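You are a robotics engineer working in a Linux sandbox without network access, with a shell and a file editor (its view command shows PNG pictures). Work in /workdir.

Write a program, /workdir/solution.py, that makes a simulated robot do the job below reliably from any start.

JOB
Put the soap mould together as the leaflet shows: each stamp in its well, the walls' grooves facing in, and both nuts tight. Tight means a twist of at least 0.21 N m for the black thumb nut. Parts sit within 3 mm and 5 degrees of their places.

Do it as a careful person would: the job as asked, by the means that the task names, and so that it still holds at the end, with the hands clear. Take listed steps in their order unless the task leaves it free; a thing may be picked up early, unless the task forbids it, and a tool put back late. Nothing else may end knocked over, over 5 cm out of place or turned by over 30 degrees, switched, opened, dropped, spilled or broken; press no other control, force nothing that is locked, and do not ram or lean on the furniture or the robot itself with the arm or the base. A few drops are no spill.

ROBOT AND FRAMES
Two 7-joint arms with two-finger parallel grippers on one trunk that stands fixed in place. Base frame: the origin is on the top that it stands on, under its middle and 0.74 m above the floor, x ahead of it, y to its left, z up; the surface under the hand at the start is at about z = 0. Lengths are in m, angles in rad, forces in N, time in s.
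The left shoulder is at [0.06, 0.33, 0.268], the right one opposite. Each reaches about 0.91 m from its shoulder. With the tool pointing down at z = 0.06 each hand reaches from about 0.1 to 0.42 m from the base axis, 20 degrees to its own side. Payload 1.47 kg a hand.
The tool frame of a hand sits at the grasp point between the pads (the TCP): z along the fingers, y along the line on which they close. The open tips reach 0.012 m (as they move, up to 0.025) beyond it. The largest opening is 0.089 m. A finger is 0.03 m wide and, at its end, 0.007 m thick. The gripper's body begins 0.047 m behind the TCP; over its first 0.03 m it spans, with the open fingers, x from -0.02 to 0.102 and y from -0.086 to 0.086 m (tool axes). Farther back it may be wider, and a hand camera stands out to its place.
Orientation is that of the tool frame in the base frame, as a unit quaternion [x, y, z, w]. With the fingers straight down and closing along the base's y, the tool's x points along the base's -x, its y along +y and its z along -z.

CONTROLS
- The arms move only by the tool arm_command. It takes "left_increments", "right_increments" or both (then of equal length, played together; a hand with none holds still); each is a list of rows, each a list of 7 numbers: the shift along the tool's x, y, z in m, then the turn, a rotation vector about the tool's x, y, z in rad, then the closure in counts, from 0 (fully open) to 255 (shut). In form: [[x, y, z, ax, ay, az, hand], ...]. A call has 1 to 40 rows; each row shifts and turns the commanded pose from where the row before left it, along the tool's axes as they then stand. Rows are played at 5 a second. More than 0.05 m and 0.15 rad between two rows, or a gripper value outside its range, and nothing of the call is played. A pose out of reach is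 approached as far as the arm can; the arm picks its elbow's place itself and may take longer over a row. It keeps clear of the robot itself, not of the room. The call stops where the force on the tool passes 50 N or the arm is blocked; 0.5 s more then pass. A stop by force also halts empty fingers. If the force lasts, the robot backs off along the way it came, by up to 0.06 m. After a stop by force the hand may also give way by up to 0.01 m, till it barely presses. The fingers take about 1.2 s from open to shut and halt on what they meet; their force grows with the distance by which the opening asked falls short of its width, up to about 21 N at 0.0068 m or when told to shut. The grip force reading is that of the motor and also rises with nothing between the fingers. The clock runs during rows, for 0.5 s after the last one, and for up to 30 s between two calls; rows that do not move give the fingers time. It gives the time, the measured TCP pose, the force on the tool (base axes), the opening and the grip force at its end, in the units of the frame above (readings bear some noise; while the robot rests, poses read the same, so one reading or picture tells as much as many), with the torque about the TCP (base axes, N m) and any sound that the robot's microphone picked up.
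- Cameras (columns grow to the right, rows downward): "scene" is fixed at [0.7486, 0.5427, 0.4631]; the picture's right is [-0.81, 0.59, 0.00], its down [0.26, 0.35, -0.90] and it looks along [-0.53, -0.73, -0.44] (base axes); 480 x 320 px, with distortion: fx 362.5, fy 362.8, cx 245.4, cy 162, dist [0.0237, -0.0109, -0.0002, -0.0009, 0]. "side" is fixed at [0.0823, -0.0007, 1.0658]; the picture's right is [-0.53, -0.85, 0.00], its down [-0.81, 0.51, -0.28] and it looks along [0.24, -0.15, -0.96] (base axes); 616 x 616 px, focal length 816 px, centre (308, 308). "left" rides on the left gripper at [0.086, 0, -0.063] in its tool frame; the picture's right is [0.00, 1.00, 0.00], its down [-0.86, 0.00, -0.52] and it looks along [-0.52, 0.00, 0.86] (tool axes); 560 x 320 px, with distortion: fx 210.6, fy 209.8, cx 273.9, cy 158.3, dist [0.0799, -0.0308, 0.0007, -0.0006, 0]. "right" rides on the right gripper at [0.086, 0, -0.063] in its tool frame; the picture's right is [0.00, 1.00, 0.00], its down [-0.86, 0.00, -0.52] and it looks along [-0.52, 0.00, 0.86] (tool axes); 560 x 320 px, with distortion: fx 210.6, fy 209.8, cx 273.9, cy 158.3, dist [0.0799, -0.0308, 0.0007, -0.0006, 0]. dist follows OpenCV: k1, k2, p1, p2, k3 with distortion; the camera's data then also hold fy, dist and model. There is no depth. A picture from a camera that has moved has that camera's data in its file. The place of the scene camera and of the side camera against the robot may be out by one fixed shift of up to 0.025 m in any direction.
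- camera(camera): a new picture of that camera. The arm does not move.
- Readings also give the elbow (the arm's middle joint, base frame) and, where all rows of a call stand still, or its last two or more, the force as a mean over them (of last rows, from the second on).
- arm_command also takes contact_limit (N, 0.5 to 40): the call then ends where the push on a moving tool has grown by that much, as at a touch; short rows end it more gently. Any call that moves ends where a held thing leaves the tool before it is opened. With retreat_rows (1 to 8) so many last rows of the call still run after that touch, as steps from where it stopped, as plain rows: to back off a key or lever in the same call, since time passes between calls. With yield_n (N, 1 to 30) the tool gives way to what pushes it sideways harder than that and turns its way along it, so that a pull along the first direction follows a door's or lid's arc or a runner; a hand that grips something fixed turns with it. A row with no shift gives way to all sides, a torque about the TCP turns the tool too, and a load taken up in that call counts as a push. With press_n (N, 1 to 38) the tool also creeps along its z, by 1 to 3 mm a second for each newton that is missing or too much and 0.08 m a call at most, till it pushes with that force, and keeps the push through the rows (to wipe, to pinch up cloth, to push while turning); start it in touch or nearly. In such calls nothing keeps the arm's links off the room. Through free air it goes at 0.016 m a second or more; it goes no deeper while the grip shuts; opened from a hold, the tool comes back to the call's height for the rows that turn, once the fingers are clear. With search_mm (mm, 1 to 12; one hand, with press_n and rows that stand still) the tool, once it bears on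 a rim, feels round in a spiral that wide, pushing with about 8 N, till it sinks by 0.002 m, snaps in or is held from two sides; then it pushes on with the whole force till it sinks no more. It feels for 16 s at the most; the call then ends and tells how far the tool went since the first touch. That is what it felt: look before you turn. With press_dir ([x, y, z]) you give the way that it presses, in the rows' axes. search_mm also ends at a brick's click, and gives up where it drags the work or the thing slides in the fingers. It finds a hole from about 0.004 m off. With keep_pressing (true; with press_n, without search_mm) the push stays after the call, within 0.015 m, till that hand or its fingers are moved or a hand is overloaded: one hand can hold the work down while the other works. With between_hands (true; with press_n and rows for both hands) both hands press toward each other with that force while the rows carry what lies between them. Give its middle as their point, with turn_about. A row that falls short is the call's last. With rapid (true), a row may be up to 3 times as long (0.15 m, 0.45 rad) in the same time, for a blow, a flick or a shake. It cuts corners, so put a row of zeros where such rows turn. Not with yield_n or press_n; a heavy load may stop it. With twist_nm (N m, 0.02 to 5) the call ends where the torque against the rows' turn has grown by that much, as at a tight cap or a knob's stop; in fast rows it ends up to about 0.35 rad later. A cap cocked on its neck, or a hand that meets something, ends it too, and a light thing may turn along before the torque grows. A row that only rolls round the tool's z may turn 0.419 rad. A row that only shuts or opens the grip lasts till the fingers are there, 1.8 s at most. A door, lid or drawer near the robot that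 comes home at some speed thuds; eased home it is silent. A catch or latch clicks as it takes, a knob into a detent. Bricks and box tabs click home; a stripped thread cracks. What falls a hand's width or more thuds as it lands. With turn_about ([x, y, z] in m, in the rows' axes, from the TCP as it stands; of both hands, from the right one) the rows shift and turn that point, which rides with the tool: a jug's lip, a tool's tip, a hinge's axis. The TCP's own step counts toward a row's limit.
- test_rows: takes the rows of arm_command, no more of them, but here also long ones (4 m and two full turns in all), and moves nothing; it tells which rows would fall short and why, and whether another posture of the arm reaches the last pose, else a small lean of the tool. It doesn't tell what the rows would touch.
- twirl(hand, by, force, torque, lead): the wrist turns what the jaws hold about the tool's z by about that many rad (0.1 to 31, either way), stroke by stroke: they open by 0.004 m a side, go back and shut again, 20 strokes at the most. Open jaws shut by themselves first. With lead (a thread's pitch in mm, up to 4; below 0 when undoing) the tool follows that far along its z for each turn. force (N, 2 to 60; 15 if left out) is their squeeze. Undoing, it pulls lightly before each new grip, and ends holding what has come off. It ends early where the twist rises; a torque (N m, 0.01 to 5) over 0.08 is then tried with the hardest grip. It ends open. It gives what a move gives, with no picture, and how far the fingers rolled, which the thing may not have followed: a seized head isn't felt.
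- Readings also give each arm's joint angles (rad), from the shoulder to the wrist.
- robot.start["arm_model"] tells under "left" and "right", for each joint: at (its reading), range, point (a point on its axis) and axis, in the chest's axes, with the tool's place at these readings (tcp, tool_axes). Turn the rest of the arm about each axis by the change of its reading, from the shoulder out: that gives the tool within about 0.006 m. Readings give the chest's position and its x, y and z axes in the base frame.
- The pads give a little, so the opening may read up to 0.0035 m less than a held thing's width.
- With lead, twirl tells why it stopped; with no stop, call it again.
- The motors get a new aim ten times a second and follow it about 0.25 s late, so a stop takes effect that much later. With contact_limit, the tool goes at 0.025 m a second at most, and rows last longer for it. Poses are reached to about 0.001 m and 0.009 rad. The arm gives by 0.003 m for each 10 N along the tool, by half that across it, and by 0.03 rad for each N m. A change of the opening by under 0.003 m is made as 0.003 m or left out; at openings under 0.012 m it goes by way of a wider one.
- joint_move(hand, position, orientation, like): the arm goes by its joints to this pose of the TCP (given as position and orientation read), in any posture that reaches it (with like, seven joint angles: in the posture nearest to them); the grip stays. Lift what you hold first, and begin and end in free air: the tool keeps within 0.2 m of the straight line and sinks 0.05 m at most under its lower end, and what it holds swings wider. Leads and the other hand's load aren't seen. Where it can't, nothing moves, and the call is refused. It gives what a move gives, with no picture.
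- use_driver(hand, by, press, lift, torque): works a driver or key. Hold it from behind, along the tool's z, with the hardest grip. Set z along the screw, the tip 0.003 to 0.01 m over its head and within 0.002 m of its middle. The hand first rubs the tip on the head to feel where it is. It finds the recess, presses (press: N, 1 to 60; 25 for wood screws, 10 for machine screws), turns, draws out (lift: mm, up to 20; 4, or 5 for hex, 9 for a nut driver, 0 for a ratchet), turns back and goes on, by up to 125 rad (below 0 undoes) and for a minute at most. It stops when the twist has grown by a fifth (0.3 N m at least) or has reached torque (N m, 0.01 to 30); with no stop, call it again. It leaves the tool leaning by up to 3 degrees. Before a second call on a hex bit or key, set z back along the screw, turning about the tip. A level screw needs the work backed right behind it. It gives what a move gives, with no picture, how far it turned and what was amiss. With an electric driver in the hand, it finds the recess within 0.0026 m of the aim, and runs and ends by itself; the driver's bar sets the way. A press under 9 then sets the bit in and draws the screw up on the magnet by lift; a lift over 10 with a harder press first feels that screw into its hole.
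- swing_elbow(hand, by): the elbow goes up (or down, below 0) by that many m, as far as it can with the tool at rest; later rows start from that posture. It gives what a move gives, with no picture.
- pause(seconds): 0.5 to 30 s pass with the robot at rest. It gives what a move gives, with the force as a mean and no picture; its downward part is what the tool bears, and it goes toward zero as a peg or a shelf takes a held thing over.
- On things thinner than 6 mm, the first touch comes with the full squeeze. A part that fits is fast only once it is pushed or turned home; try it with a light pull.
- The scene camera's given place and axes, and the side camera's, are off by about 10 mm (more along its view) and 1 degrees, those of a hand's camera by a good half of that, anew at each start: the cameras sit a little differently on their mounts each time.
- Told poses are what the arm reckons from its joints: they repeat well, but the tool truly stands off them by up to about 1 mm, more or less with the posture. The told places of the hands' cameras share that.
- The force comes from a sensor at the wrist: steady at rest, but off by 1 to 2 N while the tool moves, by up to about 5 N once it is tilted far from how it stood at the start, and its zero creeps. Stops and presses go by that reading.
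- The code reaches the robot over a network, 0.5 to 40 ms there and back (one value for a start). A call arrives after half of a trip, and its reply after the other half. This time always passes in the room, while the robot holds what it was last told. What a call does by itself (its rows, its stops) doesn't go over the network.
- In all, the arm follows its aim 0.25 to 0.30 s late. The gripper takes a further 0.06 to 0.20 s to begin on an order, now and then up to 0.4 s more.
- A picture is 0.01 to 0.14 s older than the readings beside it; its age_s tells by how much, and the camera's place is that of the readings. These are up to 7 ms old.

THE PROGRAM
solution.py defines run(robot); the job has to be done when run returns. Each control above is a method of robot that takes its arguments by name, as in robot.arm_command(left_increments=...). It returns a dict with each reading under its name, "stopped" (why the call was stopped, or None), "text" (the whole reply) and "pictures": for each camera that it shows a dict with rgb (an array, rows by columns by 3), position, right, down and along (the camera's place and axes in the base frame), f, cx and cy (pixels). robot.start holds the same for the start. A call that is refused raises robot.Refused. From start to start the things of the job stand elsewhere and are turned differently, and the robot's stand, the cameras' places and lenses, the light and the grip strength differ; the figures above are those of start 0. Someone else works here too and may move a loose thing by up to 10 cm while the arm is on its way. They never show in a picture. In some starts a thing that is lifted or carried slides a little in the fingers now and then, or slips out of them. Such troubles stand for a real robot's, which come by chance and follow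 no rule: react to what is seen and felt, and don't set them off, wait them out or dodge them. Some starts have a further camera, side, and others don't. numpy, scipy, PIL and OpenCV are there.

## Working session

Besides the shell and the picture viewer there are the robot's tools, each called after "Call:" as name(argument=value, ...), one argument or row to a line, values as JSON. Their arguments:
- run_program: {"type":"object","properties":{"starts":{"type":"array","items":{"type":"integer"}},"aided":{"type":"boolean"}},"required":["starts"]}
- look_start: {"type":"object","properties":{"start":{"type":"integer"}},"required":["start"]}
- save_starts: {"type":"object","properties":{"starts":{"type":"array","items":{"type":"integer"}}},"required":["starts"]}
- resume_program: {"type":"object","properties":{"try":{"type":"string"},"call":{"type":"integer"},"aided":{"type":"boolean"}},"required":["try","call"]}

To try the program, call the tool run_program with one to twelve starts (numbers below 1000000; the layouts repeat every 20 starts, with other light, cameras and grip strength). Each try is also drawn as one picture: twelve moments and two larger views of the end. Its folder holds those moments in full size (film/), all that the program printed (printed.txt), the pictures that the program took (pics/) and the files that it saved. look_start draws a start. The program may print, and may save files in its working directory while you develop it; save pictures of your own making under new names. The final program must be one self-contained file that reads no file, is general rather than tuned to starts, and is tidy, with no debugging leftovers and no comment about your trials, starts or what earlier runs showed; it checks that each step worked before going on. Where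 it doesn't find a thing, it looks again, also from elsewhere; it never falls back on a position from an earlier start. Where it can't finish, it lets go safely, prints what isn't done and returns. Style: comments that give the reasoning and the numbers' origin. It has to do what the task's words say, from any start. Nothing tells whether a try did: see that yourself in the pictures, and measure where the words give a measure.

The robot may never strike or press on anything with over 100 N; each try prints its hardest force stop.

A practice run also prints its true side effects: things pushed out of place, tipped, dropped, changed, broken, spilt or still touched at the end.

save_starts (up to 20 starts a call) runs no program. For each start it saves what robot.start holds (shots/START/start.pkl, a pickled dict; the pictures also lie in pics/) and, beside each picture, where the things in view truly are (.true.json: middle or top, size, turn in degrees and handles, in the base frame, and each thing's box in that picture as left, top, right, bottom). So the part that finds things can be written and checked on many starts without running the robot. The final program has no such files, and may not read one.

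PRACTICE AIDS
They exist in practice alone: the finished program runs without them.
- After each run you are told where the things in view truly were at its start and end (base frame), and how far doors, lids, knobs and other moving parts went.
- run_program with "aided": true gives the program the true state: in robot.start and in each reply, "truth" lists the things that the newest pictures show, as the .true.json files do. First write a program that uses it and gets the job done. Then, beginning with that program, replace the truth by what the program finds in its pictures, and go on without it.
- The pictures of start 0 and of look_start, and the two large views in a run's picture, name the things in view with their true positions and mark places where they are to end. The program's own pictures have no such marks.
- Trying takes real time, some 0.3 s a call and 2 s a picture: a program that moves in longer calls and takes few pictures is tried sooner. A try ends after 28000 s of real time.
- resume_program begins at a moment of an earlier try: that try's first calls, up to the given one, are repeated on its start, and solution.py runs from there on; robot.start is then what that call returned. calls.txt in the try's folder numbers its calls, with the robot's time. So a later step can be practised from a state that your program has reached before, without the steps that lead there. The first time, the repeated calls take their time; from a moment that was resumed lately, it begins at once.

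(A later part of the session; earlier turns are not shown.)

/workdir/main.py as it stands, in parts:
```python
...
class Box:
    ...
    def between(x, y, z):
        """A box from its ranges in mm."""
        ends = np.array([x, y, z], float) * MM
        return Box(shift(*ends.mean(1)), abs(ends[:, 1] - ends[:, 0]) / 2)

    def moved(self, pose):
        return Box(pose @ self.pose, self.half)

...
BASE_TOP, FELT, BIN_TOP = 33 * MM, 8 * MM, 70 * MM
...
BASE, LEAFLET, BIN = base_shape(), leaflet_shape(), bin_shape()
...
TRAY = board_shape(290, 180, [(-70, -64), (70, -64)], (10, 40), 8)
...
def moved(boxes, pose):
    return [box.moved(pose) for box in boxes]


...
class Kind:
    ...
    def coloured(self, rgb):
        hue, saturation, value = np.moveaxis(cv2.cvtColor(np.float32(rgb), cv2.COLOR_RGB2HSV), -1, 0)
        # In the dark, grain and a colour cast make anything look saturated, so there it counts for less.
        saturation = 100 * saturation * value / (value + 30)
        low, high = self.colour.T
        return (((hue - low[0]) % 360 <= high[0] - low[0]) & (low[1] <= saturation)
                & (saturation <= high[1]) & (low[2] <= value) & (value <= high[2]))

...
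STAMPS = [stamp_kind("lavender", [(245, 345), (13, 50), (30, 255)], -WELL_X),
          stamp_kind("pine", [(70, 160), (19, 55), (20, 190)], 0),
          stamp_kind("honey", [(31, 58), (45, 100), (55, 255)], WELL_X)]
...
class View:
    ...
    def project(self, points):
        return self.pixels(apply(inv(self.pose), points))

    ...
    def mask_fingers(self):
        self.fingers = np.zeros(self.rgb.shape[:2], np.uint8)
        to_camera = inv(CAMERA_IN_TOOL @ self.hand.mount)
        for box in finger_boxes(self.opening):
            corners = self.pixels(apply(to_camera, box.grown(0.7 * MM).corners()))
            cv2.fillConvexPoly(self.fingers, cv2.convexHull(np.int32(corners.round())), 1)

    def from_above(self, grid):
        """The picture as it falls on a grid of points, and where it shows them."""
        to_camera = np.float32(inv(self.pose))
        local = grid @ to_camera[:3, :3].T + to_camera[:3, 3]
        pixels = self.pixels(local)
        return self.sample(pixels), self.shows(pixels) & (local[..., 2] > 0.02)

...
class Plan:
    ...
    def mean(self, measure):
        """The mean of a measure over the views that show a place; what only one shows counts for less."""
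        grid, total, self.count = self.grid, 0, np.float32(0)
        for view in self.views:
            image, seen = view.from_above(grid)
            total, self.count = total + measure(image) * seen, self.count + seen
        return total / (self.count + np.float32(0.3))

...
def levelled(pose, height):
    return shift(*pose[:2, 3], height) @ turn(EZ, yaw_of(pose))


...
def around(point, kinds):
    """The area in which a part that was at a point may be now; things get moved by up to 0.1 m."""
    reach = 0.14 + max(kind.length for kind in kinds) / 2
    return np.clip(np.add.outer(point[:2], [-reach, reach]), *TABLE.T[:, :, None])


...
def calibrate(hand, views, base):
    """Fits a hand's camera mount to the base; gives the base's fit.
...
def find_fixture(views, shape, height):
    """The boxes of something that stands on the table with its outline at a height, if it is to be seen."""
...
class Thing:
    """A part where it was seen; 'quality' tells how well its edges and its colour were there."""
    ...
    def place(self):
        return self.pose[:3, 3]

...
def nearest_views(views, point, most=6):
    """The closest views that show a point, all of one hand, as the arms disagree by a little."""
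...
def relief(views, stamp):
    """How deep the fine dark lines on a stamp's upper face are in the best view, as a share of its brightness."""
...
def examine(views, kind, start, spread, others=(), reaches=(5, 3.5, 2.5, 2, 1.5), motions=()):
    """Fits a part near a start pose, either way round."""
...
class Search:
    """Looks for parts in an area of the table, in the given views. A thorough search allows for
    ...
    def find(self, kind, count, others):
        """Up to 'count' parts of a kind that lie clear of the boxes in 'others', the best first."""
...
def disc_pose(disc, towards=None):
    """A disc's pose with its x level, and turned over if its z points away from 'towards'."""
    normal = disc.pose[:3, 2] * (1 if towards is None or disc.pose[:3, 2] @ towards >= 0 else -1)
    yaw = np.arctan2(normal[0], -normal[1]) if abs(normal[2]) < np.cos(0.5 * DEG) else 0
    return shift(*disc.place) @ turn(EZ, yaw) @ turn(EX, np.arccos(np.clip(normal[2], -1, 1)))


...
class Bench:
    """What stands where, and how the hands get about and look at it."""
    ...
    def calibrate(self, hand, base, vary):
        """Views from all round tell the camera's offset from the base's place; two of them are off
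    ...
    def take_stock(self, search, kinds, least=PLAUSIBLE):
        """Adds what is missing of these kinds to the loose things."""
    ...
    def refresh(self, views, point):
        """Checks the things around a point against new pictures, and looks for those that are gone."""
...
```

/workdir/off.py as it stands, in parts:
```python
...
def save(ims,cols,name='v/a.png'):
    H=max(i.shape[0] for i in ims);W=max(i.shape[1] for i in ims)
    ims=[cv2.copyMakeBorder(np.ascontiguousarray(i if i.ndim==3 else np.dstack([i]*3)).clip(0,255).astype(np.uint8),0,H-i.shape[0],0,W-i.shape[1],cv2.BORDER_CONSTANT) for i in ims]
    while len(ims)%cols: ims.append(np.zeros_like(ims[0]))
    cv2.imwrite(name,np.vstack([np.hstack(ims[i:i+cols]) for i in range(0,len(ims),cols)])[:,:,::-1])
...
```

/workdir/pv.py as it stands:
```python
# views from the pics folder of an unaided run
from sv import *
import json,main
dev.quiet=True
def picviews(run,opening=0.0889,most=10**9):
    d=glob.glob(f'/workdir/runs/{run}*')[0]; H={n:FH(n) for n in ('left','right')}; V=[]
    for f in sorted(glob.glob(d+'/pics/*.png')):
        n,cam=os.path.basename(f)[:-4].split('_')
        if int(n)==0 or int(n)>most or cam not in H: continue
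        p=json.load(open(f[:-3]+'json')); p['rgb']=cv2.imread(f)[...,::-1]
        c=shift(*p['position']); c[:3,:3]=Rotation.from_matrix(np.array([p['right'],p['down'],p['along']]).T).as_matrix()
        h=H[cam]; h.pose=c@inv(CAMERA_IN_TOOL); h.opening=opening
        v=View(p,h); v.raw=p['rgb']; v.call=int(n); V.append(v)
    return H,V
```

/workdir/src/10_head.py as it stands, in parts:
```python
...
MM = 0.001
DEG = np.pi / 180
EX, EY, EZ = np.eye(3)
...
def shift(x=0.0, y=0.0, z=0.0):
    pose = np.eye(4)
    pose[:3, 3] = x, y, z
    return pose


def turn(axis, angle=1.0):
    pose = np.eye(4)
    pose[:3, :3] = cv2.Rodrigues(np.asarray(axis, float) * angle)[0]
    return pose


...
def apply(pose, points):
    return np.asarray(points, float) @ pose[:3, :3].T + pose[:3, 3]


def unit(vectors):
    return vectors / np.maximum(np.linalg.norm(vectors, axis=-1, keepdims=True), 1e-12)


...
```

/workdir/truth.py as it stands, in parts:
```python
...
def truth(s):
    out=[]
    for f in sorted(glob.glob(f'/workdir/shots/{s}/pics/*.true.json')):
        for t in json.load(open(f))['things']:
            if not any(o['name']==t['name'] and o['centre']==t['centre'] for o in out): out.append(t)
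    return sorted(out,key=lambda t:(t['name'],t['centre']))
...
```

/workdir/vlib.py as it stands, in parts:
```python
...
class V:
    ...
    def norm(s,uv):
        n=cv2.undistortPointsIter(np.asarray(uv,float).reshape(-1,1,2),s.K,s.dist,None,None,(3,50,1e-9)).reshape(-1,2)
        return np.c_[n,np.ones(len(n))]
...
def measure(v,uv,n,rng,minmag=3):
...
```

View /workdir/v/a.png

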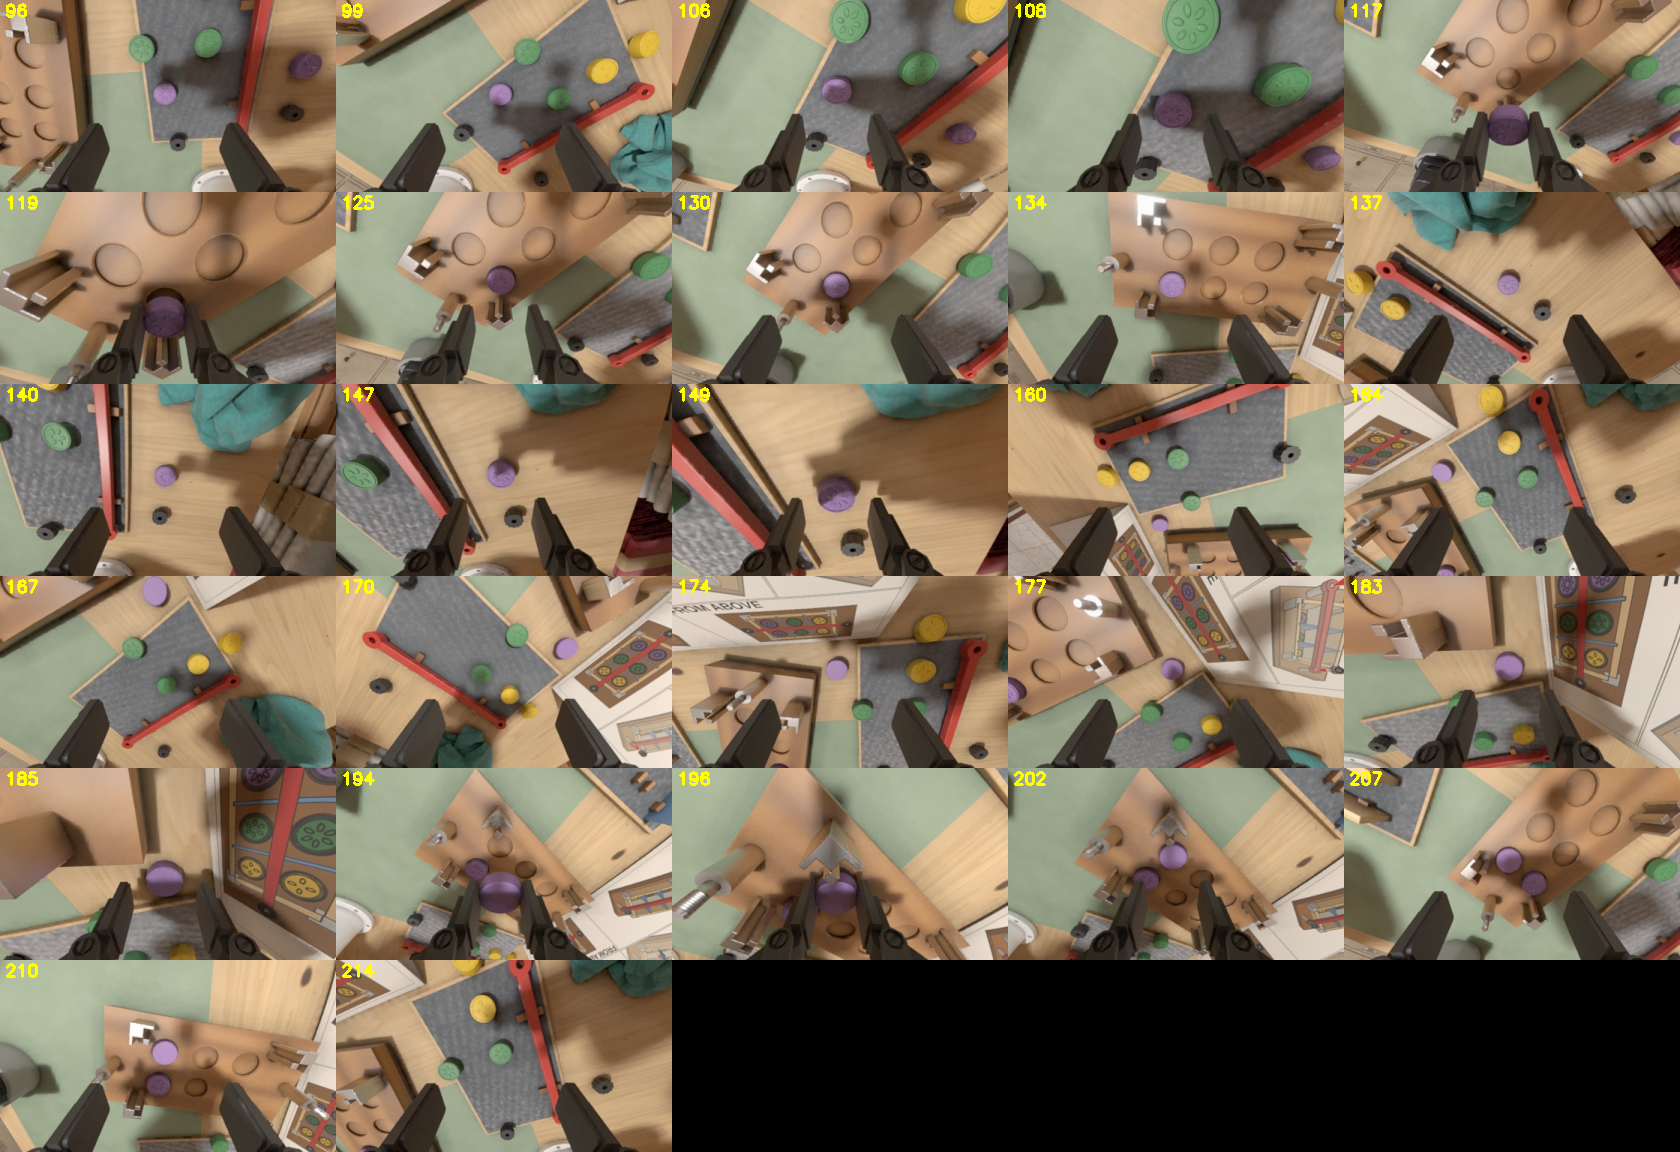

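```bash
cd /workdir; cat src/20_view.py; cat sv.py; grep -l relief *.py
```

```text
# --------------------------------------------------------------------------------------
# Pictures and edge fits
# --------------------------------------------------------------------------------------

MOUNT_SPREAD = [8 * MM] * 3 + [1 * DEG] * 3     # a hand's camera is off by "a good half" of 10 mm and 1 degree


class View:
    """A picture of a hand camera. Its pose follows that hand's calibration."""

    def __init__(self, picture, hand):
        self.hand, self.opening = hand, hand.opening
        axes = np.array([picture["right"], picture["down"], picture["along"]], float).T
        # The place comes from the tool's reading, since moves are reckoned in that; the picture's
        # axes have more digits than the tool's quaternion.
        self.tool = shift(*hand.pose[:3, 3])
        self.tool[:3, :3] = Rotation.from_matrix(axes @ CAMERA_IN_TOOL[:3, :3].T).as_matrix()
        self.told = self.tool @ CAMERA_IN_TOOL
        self.focal = np.float32([picture["f"], picture.get("fy", picture["f"])])
        self.centre = np.float32([picture["cx"], picture["cy"]])
        self.dist = np.float32(picture.get("dist", np.zeros(5)))
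        self.rgb = cv2.GaussianBlur(np.asarray(picture["rgb"], np.float32), (0, 0), 0.6)
        self.mask_fingers()

    @property
    def pose(self):
        return self.told @ self.hand.mount

    def pixels(self, local):
        """Pixels of points given in the camera's frame."""
        depth = np.maximum(local[..., 2], 1e-3)
        x, y = local[..., 0] / depth, local[..., 1] / depth
        k1, k2, p1, p2, k3 = self.dist
        r2 = np.minimum(x * x + y * y, 2.6)     # past the corners the polynomial folds back
        gain = 1 + r2 * (k1 + r2 * (k2 + r2 * k3))
        bent = [x * gain + 2 * p1 * x * y + p2 * (r2 + 2 * x * x),
                y * gain + p1 * (r2 + 2 * y * y) + 2 * p2 * x * y]
        return np.stack(bent, -1) * self.focal + self.centre

    def project(self, points):
        return self.pixels(apply(inv(self.pose), points))

    def shows(self, pixels, border=3):
        """Which pixels lie in the picture and beside the fingers."""
        inner = np.clip(pixels, border, np.array(self.rgb.shape[1::-1]) - 1 - border)
        columns, rows = np.moveaxis(np.int32(inner.round()), -1, 0)
        return (inner == pixels).all(-1) & (self.fingers[rows, columns] == 0)

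    def sample(self, pixels):
        pixels = pixels.astype(np.float32)
        return cv2.remap(self.rgb, pixels[..., 0], pixels[..., 1], cv2.INTER_LINEAR, borderMode=cv2.BORDER_REPLICATE)

    def mask_fingers(self):
        self.fingers = np.zeros(self.rgb.shape[:2], np.uint8)
        to_camera = inv(CAMERA_IN_TOOL @ self.hand.mount)
        for box in finger_boxes(self.opening):
            corners = self.pixels(apply(to_camera, box.grown(0.7 * MM).corners()))
            cv2.fillConvexPoly(self.fingers, cv2.convexHull(np.int32(corners.round())), 1)

    def from_above(self, grid):
        """The picture as it falls on a grid of points, and where it shows them."""
        to_camera = np.float32(inv(self.pose))
        local = grid @ to_camera[:3, :3].T + to_camera[:3, 3]
        pixels = self.pixels(local)
        return self.sample(pixels), self.shows(pixels) & (local[..., 2] > 0.02)

    def edge_offsets(self, pixels, normals, reach):
        """For each pixel, how far along its normal the best edge lies, and how strong that is."""
        steps = np.arange(-reach - 1.0, reach + 1.01, 0.5)
        line = pixels[:, None] + steps[:, None] * normals[:, None]
        along = normals[:, None, ::-1] * [1, -1]
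        profile = sum(self.sample(line + k * along) for k in (-1, 0, 1)) / 3
        slope = np.linalg.norm(profile[:, 2:] - profile[:, :-2], axis=2)
        before, here, after = slope[:, :-2], slope[:, 1:-1], slope[:, 2:]
        steps = steps[2:-2]
        nearness = np.exp(-(steps / reach) ** 2)
        merit = np.sqrt(here) * nearness * ((here >= before) & (here > after))
        best = np.arange(len(pixels)), merit.argmax(1)
        curve = np.minimum(before[best] - 2 * here[best] + after[best], -1e-6)
        offsets = steps[best[1]] + np.clip(0.25 * (before[best] - after[best]) / curve, -0.25, 0.25)
        # Grain and contrast both grow with the root of the brightness, so shade does not matter.
        strength = here[best] / np.sqrt(profile.mean((1, 2)) + 10) * (merit[best] > 0)
        return offsets, strength


class Fit:
    """A pose found in pictures: 'support' is the share of the expected edges that are there."""

    def __init__(self, pose, support, count):
        self.pose, self.support, self.count = pose, support, count


def edge_terms(view, shape, pose, reach, others=()):
    """Compares a shape's visible edges with a picture.

    Gives the edge points, their offsets in pixels, their weights, the edges' strengths, and how
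    the offsets change as the points shift in the shape's frame.
    """
    to_camera = inv(view.pose) @ pose
    eye = inv(to_camera)[:3, 3]
    points, tangents, weights = shape.visible_edges(eye)
    local = apply(to_camera, points)
    pixels = view.pixels(local)
    keep = view.shows(pixels, reach + 2) & (local[:, 2] > 0.02)
    for box in others:
        keep[keep] = ~box.hides(apply(pose, points[keep]), view.pose[:3, 3])
    points, tangents, weights, local, pixels = (a[keep] for a in (points, tangents, weights, local, pixels))
    if not len(points):
        return points, weights, weights, weights, points
    rates = np.stack([view.pixels(local + 1e-5 * to_camera[:3, k]) - pixels for k in range(3)], -1) / 1e-5
    running = np.einsum("nij,nj->ni", rates, tangents)
    normals = unit(running)[:, ::-1] * [1, -1]
    offsets, strength = view.edge_offsets(pixels, normals, reach)
    # Points that crowd into one pixel tell no more than one would.
    weights = weights * np.minimum(1, np.linalg.norm(running, axis=1) * shape.spacing / 2)
    return points, offsets, weights, strength, np.einsum("ni,nij->nj", normals, rates)


def fit(views, shape, start, spread, reaches=(5, 3.5, 2.5, 2, 1.5), others=(), mount_of=None, motions=()):
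    """Draws a shape onto its edges in the views, by Gauss-Newton steps with a shrinking search.

    'spread' tells how far the pose may be from 'start' along and about the shape's axes, and
    'motions' are steps that it may have made besides. With 'mount_of', that hand's camera mount
    is fitted as well.
    """
    variance = np.diag(np.r_[spread, MOUNT_SPREAD] ** 2)
    variance[:6, :6] += sum(np.outer(motion, motion) for motion in motions)
    stiffness = np.linalg.inv(variance)
    pose, support, count = start, 0.0, 0.0
    for reach in reaches if views else ():
        rates, offsets, weights, strengths = [], [], [], []
        for view in views:
            points, offset, weight, strength, rate = edge_terms(view, shape, pose, reach, others)
            to_camera = inv(view.pose) @ pose
            seen_rate = rate @ to_camera[:3, :3].T * (view.hand is mount_of)
            rates.append(np.c_[rate, np.cross(points, rate),
                               -seen_rate, -np.cross(apply(to_camera, points), seen_rate)])
            offsets.append(offset), weights.append(weight), strengths.append(strength)
        rates, offsets, weights, strengths = map(np.concatenate, (rates, offsets, weights, strengths))
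        count = weights.sum()
        if count < 5:
            return Fit(start, 0.0, count)
        trust = strengths ** 2 / (strengths ** 2 + 0.4 ** 2)
        away = np.r_[six_of(inv(start) @ pose), six_of(mount_of.mount) if mount_of else np.zeros(6)]
        change = np.zeros(12)
        for _ in range(6):
            left = offsets - rates @ change
            weight = weights * trust / (1 + (left / (0.3 * reach)) ** 2)
            change = np.linalg.solve((rates.T * weight) @ rates + stiffness,
                                     (rates.T * weight) @ offsets - stiffness @ away)
        pose = pose @ step(change[:6])
        if mount_of:
            mount_of.mount = mount_of.mount @ step(change[6:])
        support = (weights * trust * np.exp(-(left / 0.9) ** 2)).sum() / count
    return Fit(pose, support, count)


def edge_field(image, faint):
    """Edge directions as doubled angles, so that clutter and edges off the plane cancel in a mean.
    An edge with the slope 'faint' counts half."""
    image = np.sqrt(image + 10)
    gx, gy = cv2.Sobel(image, -1, 0, 1) / 8, cv2.Sobel(image, -1, 1, 0) / 8
    xx, yy, xy = (np.einsum("ijk,ijk->ij", a, b) for a, b in ((gx, gx), (gy, gy), (gx, gy)))
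    return (xx - yy + 2j * xy) / (xx + yy + faint ** 2)


class Plan:
    """Several views laid over the x-y plane of a frame, as a map with x down its rows."""

    def __init__(self, views, frame, area, pitch, faint=0.2):
        self.views, self.frame, self.pitch = views, frame @ shift(*np.min(area, 1)), pitch
        self.steps = [np.arange(0, high - low, pitch) for low, high in area]
        self.edges = self.mean(lambda image: edge_field(image, faint))

    @property
    def grid(self):
        x, y = np.meshgrid(*self.steps, indexing="ij")
        return np.float32(apply(self.frame, np.stack([x, y, 0 * x], -1)))

    def cells(self, points):
        return np.int32(np.round(apply(inv(self.frame), points)[:, :2] / self.pitch))

    def mean(self, measure):
        """The mean of a measure over the views that show a place; what only one shows counts for less."""
        grid, total, self.count = self.grid, 0, np.float32(0)
        for view in self.views:
            image, seen = view.from_above(grid)
            total, self.count = total + measure(image) * seen, self.count + seen
        return total / (self.count + np.float32(0.3))

    def match(self, outline, yaws):
        """For each place, how well the outline (points, tangents, weights) fits, and at which yaw."""
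        points, tangents, weights = outline
        margin = int(np.hypot(*points[:, :2].T).max() / self.pitch) + 2
        size = [fft.next_fast_len(count + margin) for count in self.edges.shape]
        spectrum = fft.fft2(np.complex64(self.edges), size)
        best, best_yaw = np.full(self.edges.shape, -1.0), np.zeros(self.edges.shape)
        for yaw in yaws:
            cells = np.int32(np.round(apply(turn(EZ, yaw), points)[:, :2] / self.pitch))
            template = np.zeros(size, np.complex64)
            np.add.at(template, tuple(cells.T), -weights * np.exp(2j * (np.arctan2(*tangents.T[1::-1]) + yaw)))
            score = fft.ifft2(spectrum * fft.fft2(template).conj()).real[:best.shape[0], :best.shape[1]]
            score = score / weights[weights > 0].sum()
            best_yaw[score > best] = yaw
            best = np.maximum(best, score)
        return best, best_yaw

    def peaks(self, score, yaws, least, most, apart=8 * MM):
        """The scores and poses of the best places."""
        size = 2 * int(apart / self.pitch) + 1
        cells = np.argwhere((score >= cv2.dilate(score, np.ones((size, size), np.uint8))) & (score > least))
        return [(score[tuple(cell)], self.frame @ shift(*cell * self.pitch) @ turn(EZ, yaws[tuple(cell)]))
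                for cell in cells[np.argsort(-score[tuple(cells.T)])][:most]]
# survey sets of run 020: python sv.py -> caches the first survey + calibration views
from rl import *
import pickle,os
STARTS=[102,103,104,105,106,107,108,110,111,114,116,118]
def P(g):
    x=np.array(g,float); M=shift(*x[:3]*MM); M[:3,:3]=Rotation.from_euler('xyz',x[3:],degrees=True).as_matrix(); return M
pat=r'<(\S+) (\S+) (\S+)\|r(\S+) p(\S+) y(\S+)>'
def survey(run,upto=None,first=0):
    d=glob.glob(f'runs/{run}*')[0]; H={n:FH(n) for n in ('left','right')}; B={}; L=None
    for l in open(d+'/dev.txt'):
        m=re.match(r'\d+ base (\w+) '+pat+r' .* mount '+pat,l)
        if m: B[m.group(1)]=P(m.groups()[1:7]); H[m.group(1)].mount=P(m.groups()[7:])
        m=re.match(r'(\d+) leaflet '+pat,l)
        if m: L=P(m.groups()[1:]); n=int(m.group(1)); break
    log=dev.read(d,upto or n); V=[]
    for i,(name,kw,r) in enumerate(log):
        for k in H:
            if k+'_opening' in r: H[k].opening=r[k+'_opening']; H[k].pose=shift(*r[k+'_position'])
        if name=='camera' and i>=first:
            v=View(r['pictures'][kw['camera']],H[kw['camera']]); v.raw=r['pictures'][kw['camera']]['rgb']; v.call=i; V.append(v)
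    return V,B,L
def mosaic(V,z,area=TABLE,pitch=1.5*MM):
    p=Plan(V,shift(z=z),area,pitch); x,y=np.meshgrid(*p.steps,indexing='ij'); grid=np.float32(apply(p.frame,np.stack([x,y,0*x],-1)))
    ims=[]
    for v in V:
        im,seen=v.from_above(grid); im[~seen]=np.nan; ims.append(im)
    return p,np.nan_to_num(np.nanmedian(np.array(ims),0))
if __name__=='__main__':
    import warnings; warnings.simplefilter('ignore')
    out=[]
    for s in STARTS:
        V,B,L=survey(f'020_start{s}'); p,im=mosaic(V,0.008,pitch=2*MM); out.append(np.ascontiguousarray(255*(im[::-1,::-1]/255)**0.7)); cv2.putText(out[-1],str(s),(4,14),0,0.5,(255,0,0),1)
    save(out,2)
final.py
final_022.py
final_028.py
final_030.py
main.py
main_before.py
mock.py
mot2.py
solution.py
t17.py
t22.py
```

```bash
cd /workdir && ls -la runs/*/log.pkl 2>/dev/null | awk '{print $5,$9}' | tr '\n' ';' | cut -c1-1500; echo; cat rl.py; cat off.py; cat mot2.py; cat t52.py; head -100 runs/037_start255/calls.txt | tr '\n' ';' | cut -c1-600
```

```text
45787 runs/006_start0/log.pkl;3245600 runs/007_start0/log.pkl;3245440 runs/007_start7/log.pkl;22912965 runs/008_start0/log.pkl;11626747 runs/009_start0/log.pkl;1638120 runs/010_start0/log.pkl;2769233 runs/011_start0/log.pkl;18718670 runs/013_start0/log.pkl;2706353 runs/014_start0/log.pkl;15690852 runs/015_start22/log.pkl;15696738 runs/015_start23/log.pkl;15690609 runs/015_start27/log.pkl;15691206 runs/015_start28/log.pkl;15691110 runs/015_start30/log.pkl;15691212 runs/015_start34/log.pkl;15693064 runs/015_start36/log.pkl;15690665 runs/015_start38/log.pkl;1082527 runs/017_start0/log.pkl;24974544 runs/019_start21/log.pkl;27143359 runs/019_start27/log.pkl;

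# views of a run with its mounts
from off import *
from truth import truth
import re,glob
def load(run):
    log,H,V=views_of(run); B={}
    def P(g):
        x=np.array(g,float); M=shift(*x[:3]*MM); M[:3,:3]=Rotation.from_euler('xyz',x[3:],degrees=True).as_matrix(); return M
    pat=r'<(\S+) (\S+) (\S+)\|r(\S+) p(\S+) y(\S+)>'
    for l in open(glob.glob(f'runs/{run}*')[0]+'/dev.txt'):
        m=re.match(r'\d+ base (\w+) '+pat+r' .* mount '+pat,l)
        if m: B[m.group(1)]=P(m.groups()[1:7]); H[m.group(1)].mount=P(m.groups()[7:])
    W={}
    for n in V:
        for v in V[n]: v.mask_fingers(); W[v.call]=v
    return log,H,W,B
# offline helpers
from main import *
import dev, time
np.set_printoptions(suppress=True,precision=2,linewidth=170)
class FH:
    def __init__(s,name): s.name=name; s.mount=np.eye(4); s.opening=0.089
def views_of(run):
    log=dev.read(run); H={n:FH(n) for n in ('left','right')}; V={'left':[],'right':[]}
    for i,(name,kw,r) in enumerate(log):
        for n in H:
            if n+'_opening' in r: H[n].opening=r[n+'_opening']; H[n].pose=shift(*r[n+'_position'])
        if name=='camera' and kw['camera'] in H:
            n=kw['camera']; v=View(r['pictures'][n],H[n]); v.raw=r['pictures'][n]['rgb']; v.call=i; V[n].append(v)
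    return log,H,V
def draw(v,items,sc=2,gamma=1.0,mask=False):
    im=cv2.resize((255*(v.raw/255.)**gamma).astype(np.uint8),None,fx=sc,fy=sc,interpolation=cv2.INTER_CUBIC)
    for it in items:
        shape,pose=it[:2]
        pts=shape.visible_edges(apply(inv(pose),v.pose[:3,3]))[0]
        if not len(pts): continue
        for u in v.project(apply(pose,pts)):
            if abs(u).max()<2000: cv2.circle(im,tuple(((u+0.5)*sc-0.5).round().astype(int)),1 if sc>2 else 0,it[2] if len(it)>2 else (0,255,0),-1)
    if mask:
        m=cv2.resize(v.fingers,None,fx=sc,fy=sc,interpolation=cv2.INTER_NEAREST)
        cv2.drawContours(im,cv2.findContours(m,cv2.RETR_LIST,cv2.CHAIN_APPROX_NONE)[0],-1,(255,0,255),1)
    return im
def save(ims,cols,name='v/a.png'):
    H=max(i.shape[0] for i in ims);W=max(i.shape[1] for i in ims)
    ims=[cv2.copyMakeBorder(np.ascontiguousarray(i if i.ndim==3 else np.dstack([i]*3)).clip(0,255).astype(np.uint8),0,H-i.shape[0],0,W-i.shape[1],cv2.BORDER_CONSTANT) for i in ims]
    while len(ims)%cols: ims.append(np.zeros_like(ims[0]))
    cv2.imwrite(name,np.vstack([np.hstack(ims[i:i+cols]) for i in range(0,len(ims),cols)])[:,:,::-1])
def ps(p): 
    s=six_of(p); return np.r_[s[:3]*1000,s[3:]/DEG]
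from sv import *
data=pickle.load(open('/tmp/mot.pkl','rb'))
def relief(v,pose,n,z=6.5*MM):
    # polar
    r=np.arange(5,12.1,1)*MM; a=np.arange(96)*2*np.pi/96
    g=np.float32(apply(pose,np.stack([r[:,None]*np.cos(a),r[:,None]*np.sin(a),np.full((len(r),96),z)],-1)))
    im,seen=v.from_above(g); im=np.log(im.mean(-1)+5)
    F=abs(np.fft.rfft(im,axis=1))/96*2
    t=np.arange(-14,14.1,0.5)*MM; x,y=np.meshgrid(t,t,indexing='ij'); g=np.float32(apply(pose,np.stack([x,y,0*x+z],-1)))
    im,seen=v.from_above(g); im=np.log(im.mean(-1)+5); b=cv2.GaussianBlur(im,(0,0),1.2)
    hat=cv2.morphologyEx(b,cv2.MORPH_BLACKHAT,cv2.getStructuringElement(cv2.MORPH_ELLIPSE,(9,9)))
    m=np.hypot(x,y)<12*MM
    return 100*np.sqrt((F[:,6:20]**2).sum(1).mean()/2), 100*np.percentile(hat[m],92)
res={}
for run,c,name,pose,vs in data:
    r=np.array([relief(v,pose,0) for v in vs]); res.setdefault((run[-3:],name[:3]),[]).append(r.max(0))
for k,v in res.items(): print(k,np.array(v).T.round(1).tolist())
# negatives: white paper / plain plastic of the cross divider
print('neg')
for s in STARTS:
    d=glob.glob(f'runs/020_start{s}*')[0]
    V,B,L=survey(f'020_start{s}'); T=truth(s%20); out=[]
    for t in T:
        if t['name']=='cross divider':
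            p=shift(*t['centre'])@turn(EZ,t['yaw']*DEG)
            for v in V:
                for side in (-1,1):
                    f=p@shift(0.02,0,0.004)@turn(EX,side*np.pi/2); e=apply(inv(f),v.pose[:3,3])
                    if e[2]>0.4*np.linalg.norm(e) and np.linalg.norm(e)<0.36 and v.shows(v.project(f[None,:3,3]),30)[0] and CROSS_DIVIDER.coloured(v.sample(v.project(f[None,:3,3])[None])).all(): out.append(relief(v,f,0,2*MM))
    print(s,np.array(sorted(out)).T.round(1).tolist())
from pv import *
import pickle,time,sys
sets=pickle.load(open('calsets.pkl','rb'))
rng=np.random.default_rng(int(sys.argv[2])); gain=float(sys.argv[1]); res=[]; last=None
for run,h,calls,B,M,sup in sets:
    if run!=last: H,V=picviews(run,most=100); W={v.call:v for v in V}; last=run
    vs=[W[c] for c in calls]; R=step(rng.normal(size=6)*gain*np.array([3.7*MM,3.7*MM,6.5*MM,.4*DEG,.4*DEG,.4*DEG]))
    for v in vs:
        v.told=v.told@M@inv(R)
        if len(sys.argv)>3: v.rgb=np.float32(cv2.GaussianBlur(v.rgb,(0,0),float(sys.argv[3]))*0.6+cv2.GaussianBlur(rng.normal(size=v.rgb.shape)*3,(0,0),0.6))
    start=B@shift(*rng.normal(size=2)*7*MM*gain)@turn(EZ,rng.normal()*0.4*DEG)
    H[h].mount=np.eye(4)
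    t=time.time(); r=calibrate(H[h],vs,start); e=distance(H[h].mount,R,0.2); res.append((e,r.support,time.time()-t))
    if e>0.7*MM:
        print(run,h,round(e/MM,1),round(r.support,2),dev.fmt(R),flush=True); H[h].mount=np.eye(4)
        for v in vs: f=find_base([v],np.add.outer(start[:2,3],[-0.19,0.19])); print('    ',dev.fmt(f.pose),round(f.support,2),round(f.count))
r=np.array(res); print('bad',(r[:,0]>1.5*MM).sum(),'of',len(r),'median err',np.median(r[:,0])/MM,'time',r[:,2].mean())
1 3.0 s joint_move;2 5.9 s joint_move;3 7.9 s joint_move;4 8.8 s arm_command;5 8.8 s camera;6 10.3 s joint_move;7 11.2 s arm_command;8 11.3 s camera;9 14.6 s joint_move;10 15.5 s arm_command;11 15.5 s camera;12 17.6 s joint_move;13 18.5 s arm_command;14 18.5 s camera;15 20.0 s joint_move;16 21.0 s arm_command;17 21.0 s camera;18 23.5 s joint_move;19 24.5 s arm_command;20 24.5 s camera;21 28.1 s joint_move;22 29.1 s arm_command;23 29.1 s camera;24 31.9 s joint_move;25 33.9 s joint_move;26 34.8 s arm_command;27 34.8 s camera;28 36.3 s joint_move;29 37.2 s arm_command;30 37.2 s camera;31 40.6 s j
```

```bash
cd /workdir && export OMP_NUM_THREADS=1 OPENBLAS_NUM_THREADS=1; cat > faces.py <<'E'
# stamp faces of an unaided run -> faces_<run>.pkl
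from pv import *
import sys
def calibrated(run):
    H,V=picviews(run); B={}
    groups=[list(g) for _,g in itertools.groupby(V,key=lambda v:v.hand.name)]
    right,left=groups[1][-5:],groups[2][:5]
    T=truth(int(run.split('start')[1])%20); t=T[0]; assert 'base' in t['name']
    base=shift(*t['centre'][:2],BASE_TOP)@turn(EZ,t['yaw']*DEG)
    for n,vs in (('right',right),('left',left)):
        f=calibrate(H[n],vs,base); B[n]=levelled(f.pose,BASE_TOP)
    for v in V: v.mask_fingers()
    return H,[v for v in V if v.call>left[-1].call],B,T
x,y=np.meshgrid(*[np.arange(-19,19.1,0.5)*MM]*2)
def patch(v,pose): return v.from_above(np.float32(apply(pose,np.stack([x,y,0*x+6.5*MM],-1))))
if __name__=='__main__':
  for run in sys.argv[1:]:
    H,V,B,T=calibrated(run); out=[]
    V=V[:70]
    for kind in STAMPS:
        for n in H:
            places=[('start',shift(*t['centre'])) for t in T if t['name']==kind.name]+[('seat',B[n]@turn(EZ,a)@s) for s in kind.seats for a in ((0,np.pi) if kind is not STAMPS[1] else (0,))]
            for where,pose in places:
                vs=[]
                for v in V:
                    d=v.pose[:3,3]-pose[:3,3]
                    if v.hand is not H[n] or np.linalg.norm(d)>0.30 or unit(d)[2]<0.5: continue
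                    im,seen=patch(v,pose); m=np.hypot(x,y)<14*MM
                    if seen[m].all() and kind.coloured(im)[m].mean()>0.9: vs.append(v)
                if len(vs)<2: continue
                th=examine(nearest_views(vs,pose[:3,3]),kind,pose,[2*MM]*3+[(10 if where=='start' else 0.5)*DEG]*3)
                if th.quality<0.5: continue
                p=disc_pose(th,EZ)
                out.append(dict(run=run,kind=kind.name,where=where,pose=p,views=[(v.call,v.pose[:3,3]-p[:3,3],v.project(p[None,:3,3])[0],np.float16(patch(v,p)[0])) for v in vs]))
    pickle.dump(out,open(f'v/faces_{run}.pkl','wb')); print(run,[(o['kind'][:3],o['where'],len(o['views'])) for o in out],flush=True)
E
(python faces.py 037_start255 037_start243 037_start244 037_start246 037_start247 037_start248 > /tmp/f1.txt 2>&1 &  python faces.py 037_start251 037_start252 037_start254 037_start256 037_start258 037_start259 > /tmp/f2.txt 2>&1; wait); cat /tmp/f1.txt /tmp/f2.txt | cut -c1-330
```

```text
Traceback (most recent call last):
  File "/workdir/faces.py", line 18, in <module>
    H,V,B,T=calibrated(run); out=[]
            ~~~~~~~~~~^^^^^
  File "/workdir/faces.py", line 8, in calibrated
    T=truth(int(run.split('start')[1])%20); t=T[0]; assert 'base' in t['name']
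                                                           ^^^^^^^^^^^^^^^^^^^
AssertionError
Traceback (most recent call last):
  File "/workdir/faces.py", line 18, in <module>
    H,V,B,T=calibrated(run); out=[]
            ~~~~~~~~~~^^^^^
  File "/workdir/faces.py", line 8, in calibrated
    T=truth(int(run.split('start')[1])%20); t=T[0]; assert 'base' in t['name']
                                                           ^^^^^^^^^^^^^^^^^^^
AssertionError
```

```bash
cd /workdir && export OMP_NUM_THREADS=1 OPENBLAS_NUM_THREADS=1; sed -i "s/t=T\[0\]; assert 'base' in t\['name'\]/t=[t for t in T if 'base' in t['name']][0]/" faces.py
(python faces.py 037_start255 037_start243 037_start244 037_start246 037_start247 037_start248 > /tmp/f1.txt 2>&1 &  python faces.py 037_start251 037_start252 037_start254 037_start256 037_start258 037_start259 > /tmp/f2.txt 2>&1; wait); cat /tmp/f1.txt /tmp/f2.txt | tr -d "'," | cut -c1-250
```

```text
037_start255 [(lav start 4) (lav start 5) (lav seat 22) (lav seat 21) (pin start 15) (pin start 23) (pin seat 20) (pin seat 15) (hon start 21) (hon start 16) (hon seat 8) (hon seat 10)]
037_start243 [(lav seat 2) (lav seat 3) (lav start 4) (lav start 5) (lav seat 14) (lav seat 13) (pin seat 5) (pin seat 7) (pin start 6) (pin start 7) (pin seat 11) (pin seat 16) (hon seat 5) (hon seat 7) (hon start 10) (hon start 17) (hon seat 10) (h
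037_start244 [(lav seat 2) (lav start 4) (lav start 8) (lav seat 15) (lav seat 20) (pin seat 5) (pin seat 4) (pin start 8) (pin start 13) (pin seat 17) (pin seat 12) (hon seat 5) (hon seat 4) (hon start 16) (hon start 16) (hon seat 8) (hon seat 3)]
037_start246 [(lav seat 7) (lav start 4) (lav start 6) (lav seat 15) (lav seat 16) (pin seat 13) (pin seat 10) (pin start 10) (pin start 8) (pin seat 9) (pin seat 14) (hon seat 11) (hon seat 9) (hon start 13) (hon start 12) (hon seat 4)]
037_start247 [(lav seat 6) (lav seat 6) (lav start 4) (lav start 6) (lav seat 18) (lav seat 16) (pin seat 8) (pin seat 8) (pin start 13) (pin start 11) (pin seat 15) (pin seat 19) (hon seat 8) (hon seat 7) (hon start 14) (hon start 21) (hon seat 4) (
037_start248 [(lav seat 3) (lav seat 3) (lav start 4) (lav start 6) (lav seat 15) (lav seat 16) (pin seat 8) (pin seat 7) (pin start 8) (pin start 12) (pin seat 16) (pin seat 13) (hon seat 7) (hon seat 8) (hon start 12) (hon start 16) (hon seat 10) (
037_start251 [(lav seat 4) (lav seat 4) (lav start 4) (lav start 6) (lav seat 19) (lav seat 15) (pin seat 5) (pin seat 5) (pin start 11) (pin start 11) (pin seat 11) (pin seat 15) (hon seat 5) (hon seat 5) (hon start 15) (hon start 18) (hon seat 3) (
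037_start252 [(lav seat 4) (lav seat 5) (lav start 3) (lav start 5) (lav seat 3) (lav seat 4) (pin seat 18) (pin seat 18) (pin start 4) (pin start 4) (pin seat 3) (hon seat 20) (hon seat 13)]
037_start254 [(lav seat 7) (lav seat 9) (lav start 4) (lav start 12) (lav seat 23) (lav seat 15) (pin seat 8) (pin seat 8) (pin start 14) (pin start 23) (pin seat 18) (pin seat 10) (hon seat 6) (hon seat 5) (hon start 15) (hon start 11) (hon seat 3) 
037_start256 [(lav seat 6) (lav seat 5) (lav start 3) (lav start 7) (lav seat 18) (lav seat 19) (pin seat 6) (pin seat 5) (pin start 12) (pin seat 12) (pin seat 17) (hon seat 3) (hon start 12) (hon seat 3) (hon seat 8)]
037_start258 [(lav start 3) (lav start 5) (lav seat 17) (lav seat 23) (pin seat 6) (pin seat 6) (pin start 12) (pin start 7) (pin seat 10) (pin seat 19) (hon seat 6) (hon seat 6) (hon start 12) (hon seat 10) (hon seat 4)]
037_start259 [(lav seat 4) (lav seat 4) (lav start 4) (lav start 5) (lav seat 16) (lav seat 21) (pin seat 8) (pin seat 8) (pin start 6) (pin start 9) (pin seat 12) (pin seat 16) (hon seat 6) (hon seat 7) (hon start 12) (hon start 12) (hon seat 6) (ho
```

```bash
cd /workdir && export OMP_NUM_THREADS=1 OPENBLAS_NUM_THREADS=1; cat > fa.py <<'E'
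from off import *
import pickle,glob,sys
X,Y=np.meshgrid(*[np.arange(-19,19.1,0.5)]*2); R=np.hypot(X,Y); A=np.arctan2(Y,X)
def load(pat='*'): return [o for f in sorted(glob.glob(f'v/faces_{pat}.pkl')) for o in pickle.load(open(f,'rb'))]
def old(im):
    im=np.float32(im)[10:-10,10:-10]
    lines=cv2.morphologyEx(cv2.GaussianBlur(np.log(im.mean(-1)+5),(0,0),1.8),cv2.MORPH_BLACKHAT,cv2.getStructuringElement(cv2.MORPH_ELLIPSE,(13,13)))
    return 100*np.percentile(lines[R[10:-10,10:-10]<10],96)
def show(im,txt):
    im=np.float32(im); im=im/np.percentile(im[R<15].max(-1),95)*220
    im=cv2.resize(im,None,fx=1.5,fy=1.5).clip(0,255).astype(np.uint8); cv2.putText(im,txt,(1,11),0,0.4,(0,0,0),3); cv2.putText(im,txt,(1,11),0,0.4,(255,255,0),1); return im
if __name__=='__main__':
    D=load('037_start255'); ims=[]
    for o in [D[2],D[3],D[6],D[10]]:
        vs=o['views'][:22]; ims+=[show(v[3],f'{v[0]} {old(v[3]):.1f}') for v in vs]
        while len(ims)%11: ims.append(0*ims[0])
    save(ims,11)
E
python fa.py
```

```text
(no output)
```

View /workdir/v/a.png

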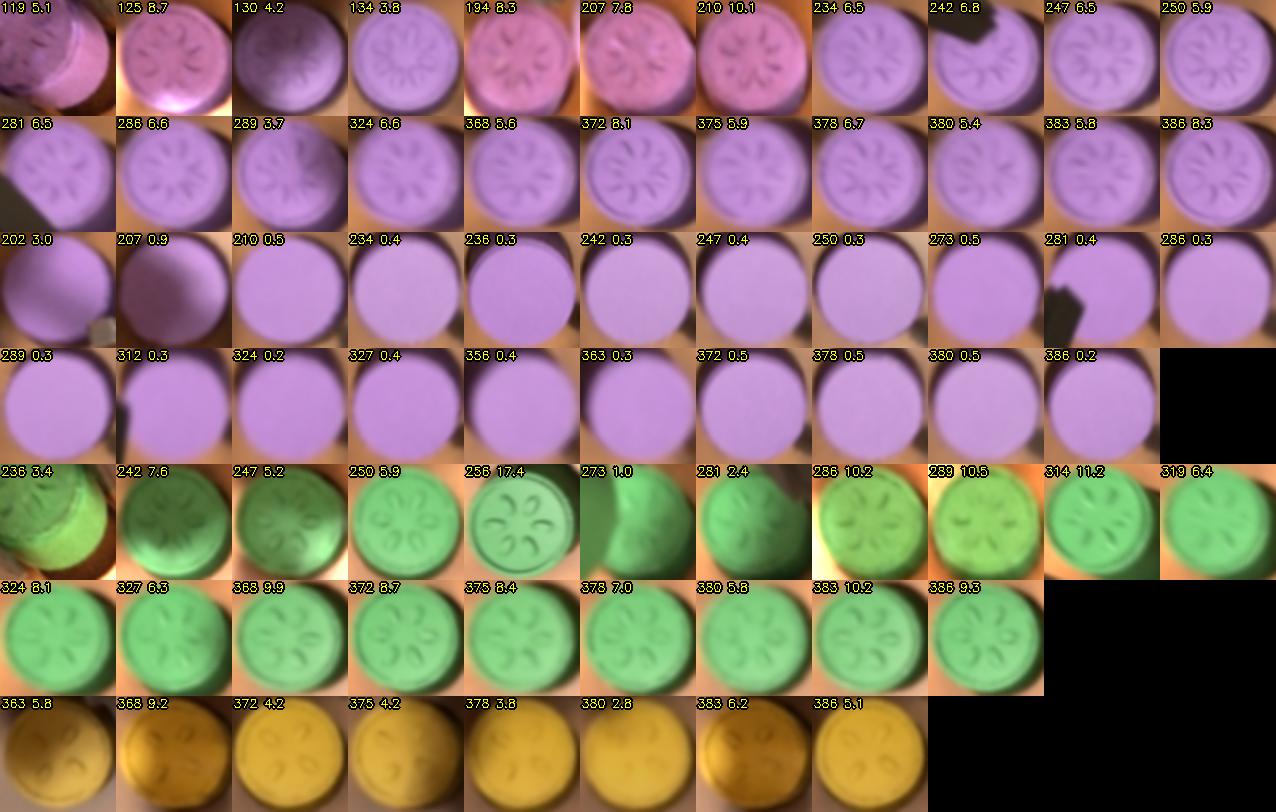

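```bash
cd /workdir && export OMP_NUM_THREADS=1 OPENBLAS_NUM_THREADS=1; cat > faces2.py <<'E'
from faces import *
for run in sys.argv[1:]:
    H,V,B,T=calibrated(run); out=[]; V=V[:60]
    pickle.dump(({n:H[n].mount for n in H},B),open(f'v/cal_{run}.pkl','wb'))
    for n in H:
        for s in [s for k in STAMPS for s in k.seats]:
            p=B[n]@s@shift(z=-13.75*MM); vs=[]
            for v in V:
                d=v.pose[:3,3]-p[:3,3]
                if v.hand is not H[n] or np.linalg.norm(d)>0.30 or unit(d)[2]<0.5: continue
                im,seen=patch(v,p); m=np.hypot(x,y)<14*MM
                h=cv2.cvtColor(np.float32(im),cv2.COLOR_RGB2HSV)
                if seen[m].all() and ((h[...,0]>10)&(h[...,0]<34)&(h[...,1]<0.75))[m].mean()>0.97: vs.append(v)
            out.append(dict(run=run,kind='well',where='well',pose=p,views=[(v.call,v.pose[:3,3]-p[:3,3],v.project(p[None,:3,3])[0],np.float16(patch(v,p)[0])) for v in vs]))
    if '255' in run:
        vs=[v for v in V if 160<=v.call<=185]
        th=Search(vs[:6],around(np.array([0.47,-0.17,0]),[STAMPS[0]]),True).find(STAMPS[0],1,moved(BASE.boxes,B['right']))[0]; p=disc_pose(th,EZ); print(dev.fmt(p),th.quality,[round(100*relief([v],th),1) for v in vs])
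        out.append(dict(run=run,kind='plain',where='table',pose=p,views=[(v.call,v.pose[:3,3]-p[:3,3],v.project(p[None,:3,3])[0],np.float16(patch(v,p)[0])) for v in vs]))
    pickle.dump(out,open(f'v/faces_w{run}.pkl','wb')); print(run,[len(o['views']) for o in out],flush=True)
E
(python faces2.py 037_start255 037_start243 037_start244 037_start246 037_start247 037_start248 > /tmp/f1.txt 2>&1 &  python faces2.py 037_start251 037_start252 037_start254 037_start256 037_start258 037_start259 > /tmp/f2.txt 2>&1; wait); cat /tmp/f1.txt /tmp/f2.txt | tr -d "'," | cut -c1-250
```

```text
<461.3 -153.1 7.4|r2.2 p-0.0 y-123.8> 0.6853169298301001 [np.float32(0.4) np.float32(0.2) np.float32(0.4) np.float32(0.4) np.float32(0.5) np.float32(0.9) np.float32(0.5) np.float32(1.5)]
037_start255 [0 0 0 0 0 0 2 6 9 10 18 14 8]
037_start243 [0 0 0 0 0 0 5 1 9 4 13 12]
037_start244 [0 0 0 0 0 0 6 1 8 16 17 20]
037_start246 [0 0 0 0 0 2 5 1 11 7 15 17]
037_start247 [0 0 0 0 0 0 16 21 14 10 4 1]
037_start248 [0 0 0 0 0 0 6 1 6 10 12 10]
037_start251 [0 0 0 0 0 0 14 19 17 10 6 1]
037_start252 [1 0 1 0 1 0 0 0 0 0 1 0]
037_start254 [0 0 0 0 0 0 20 18 15 18 9 2]
037_start256 [0 0 0 0 0 0 1 3 14 10 22 18]
037_start258 [0 0 0 0 0 0 5 0 15 7 17 22]
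037_start259 [0 0 0 0 0 0 5 1 11 5 11 10]
```

```bash
cd /workdir && export OMP_NUM_THREADS=1 OPENBLAS_NUM_THREADS=1; cat > t54.py <<'E'
from faces import *
H,V,B,T=calibrated('037_start255'); W={v.call:v for v in V}; dev.quiet=False
b=Bench.__new__(Bench); b.hands=list(H.values()); b.bases={H[n]:B[n] for n in H}; b.loose=[]; b.seated=[Thing(STAMPS[0],STAMPS[0].seats[0])]; b.lost={}; b.boards=[]; b.bin=[]; b.columns=[]; b.leaflet=[Box.between([540, 800], [-500, 500], [0, 280])]
b.boards=find_fixture([W[c] for c in (96,99,160,164,167,170)],TRAY,FELT)
early=[W[c] for c in (160,164,167,170)]
b.take_stock(Search(early,around(np.array([0.38,-0.25,0]),[STAMPS[0]]),True),[STAMPS[0]])
th=b.loose[0]; views=[W[174],W[177]]+nearest_views(early,th.place); b.refresh(views,th.place.copy()); th=b.loose[0]; b.measure(th,views,True); relief(views,th)
save([cv2.resize(patch(v,th.pose)[0],None,fx=2,fy=2) for v in views],6)
E
python t54.py; sed -n 150,182p runs/037_start255/calls.txt | tr '\n' ';'
```

```text
 fixture [np.float64(0.72), np.float64(0.43), np.float64(0.37)] [np.float64(0.75), np.float64(0.67), np.float64(0.49), np.float64(0.49), np.float64(0.48), np.float64(0.46)] <350.5 -282.4 8.2|r0.1 p-0.0 y-0.1>
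 found lavender stamp 1 <462.0 -152.6 6.2|r-0.9 p-0.4 y45.7> 0.70
   measure lavender stamp <461.3 -153.1 7.4|r2.2 p-0.0 y-121.4> 0.68 -> <461.2 -153.0 7.3|r0.0 p-0.0 y-121.4> 0.67
   relief [0.52 1.67 0.42 0.26 0.44]
150 232.2 s camera;151 234.4 s joint_move;152 235.3 s arm_command;153 235.3 s camera;154 237.6 s arm_command;155 238.3 s arm_command;156 239.4 s joint_move;157 239.4 s test_rows;158 240.7 s arm_command;159 240.7 s camera;160 242.2 s arm_command;161 242.2 s camera;162 243.2 s arm_command;163 244.9 s arm_command;164 246.3 s arm_command;165 248.0 s arm_command;166 249.4 s arm_command;167 250.8 s joint_move;168 251.8 s arm_command;169 251.8 s camera;170 253.9 s arm_command;171 253.9 s camera;172 258.1 s arm_command;173 259.3 s arm_command;174 260.4 s arm_command;175 261.8 s arm_command;176 261.8 s camera;177 262.5 s arm_command;178 264.1 s arm_command;179 266.8 s joint_move;180 267.7 s arm_command;181 267.7 s camera;182 269.9 s joint_move;
```

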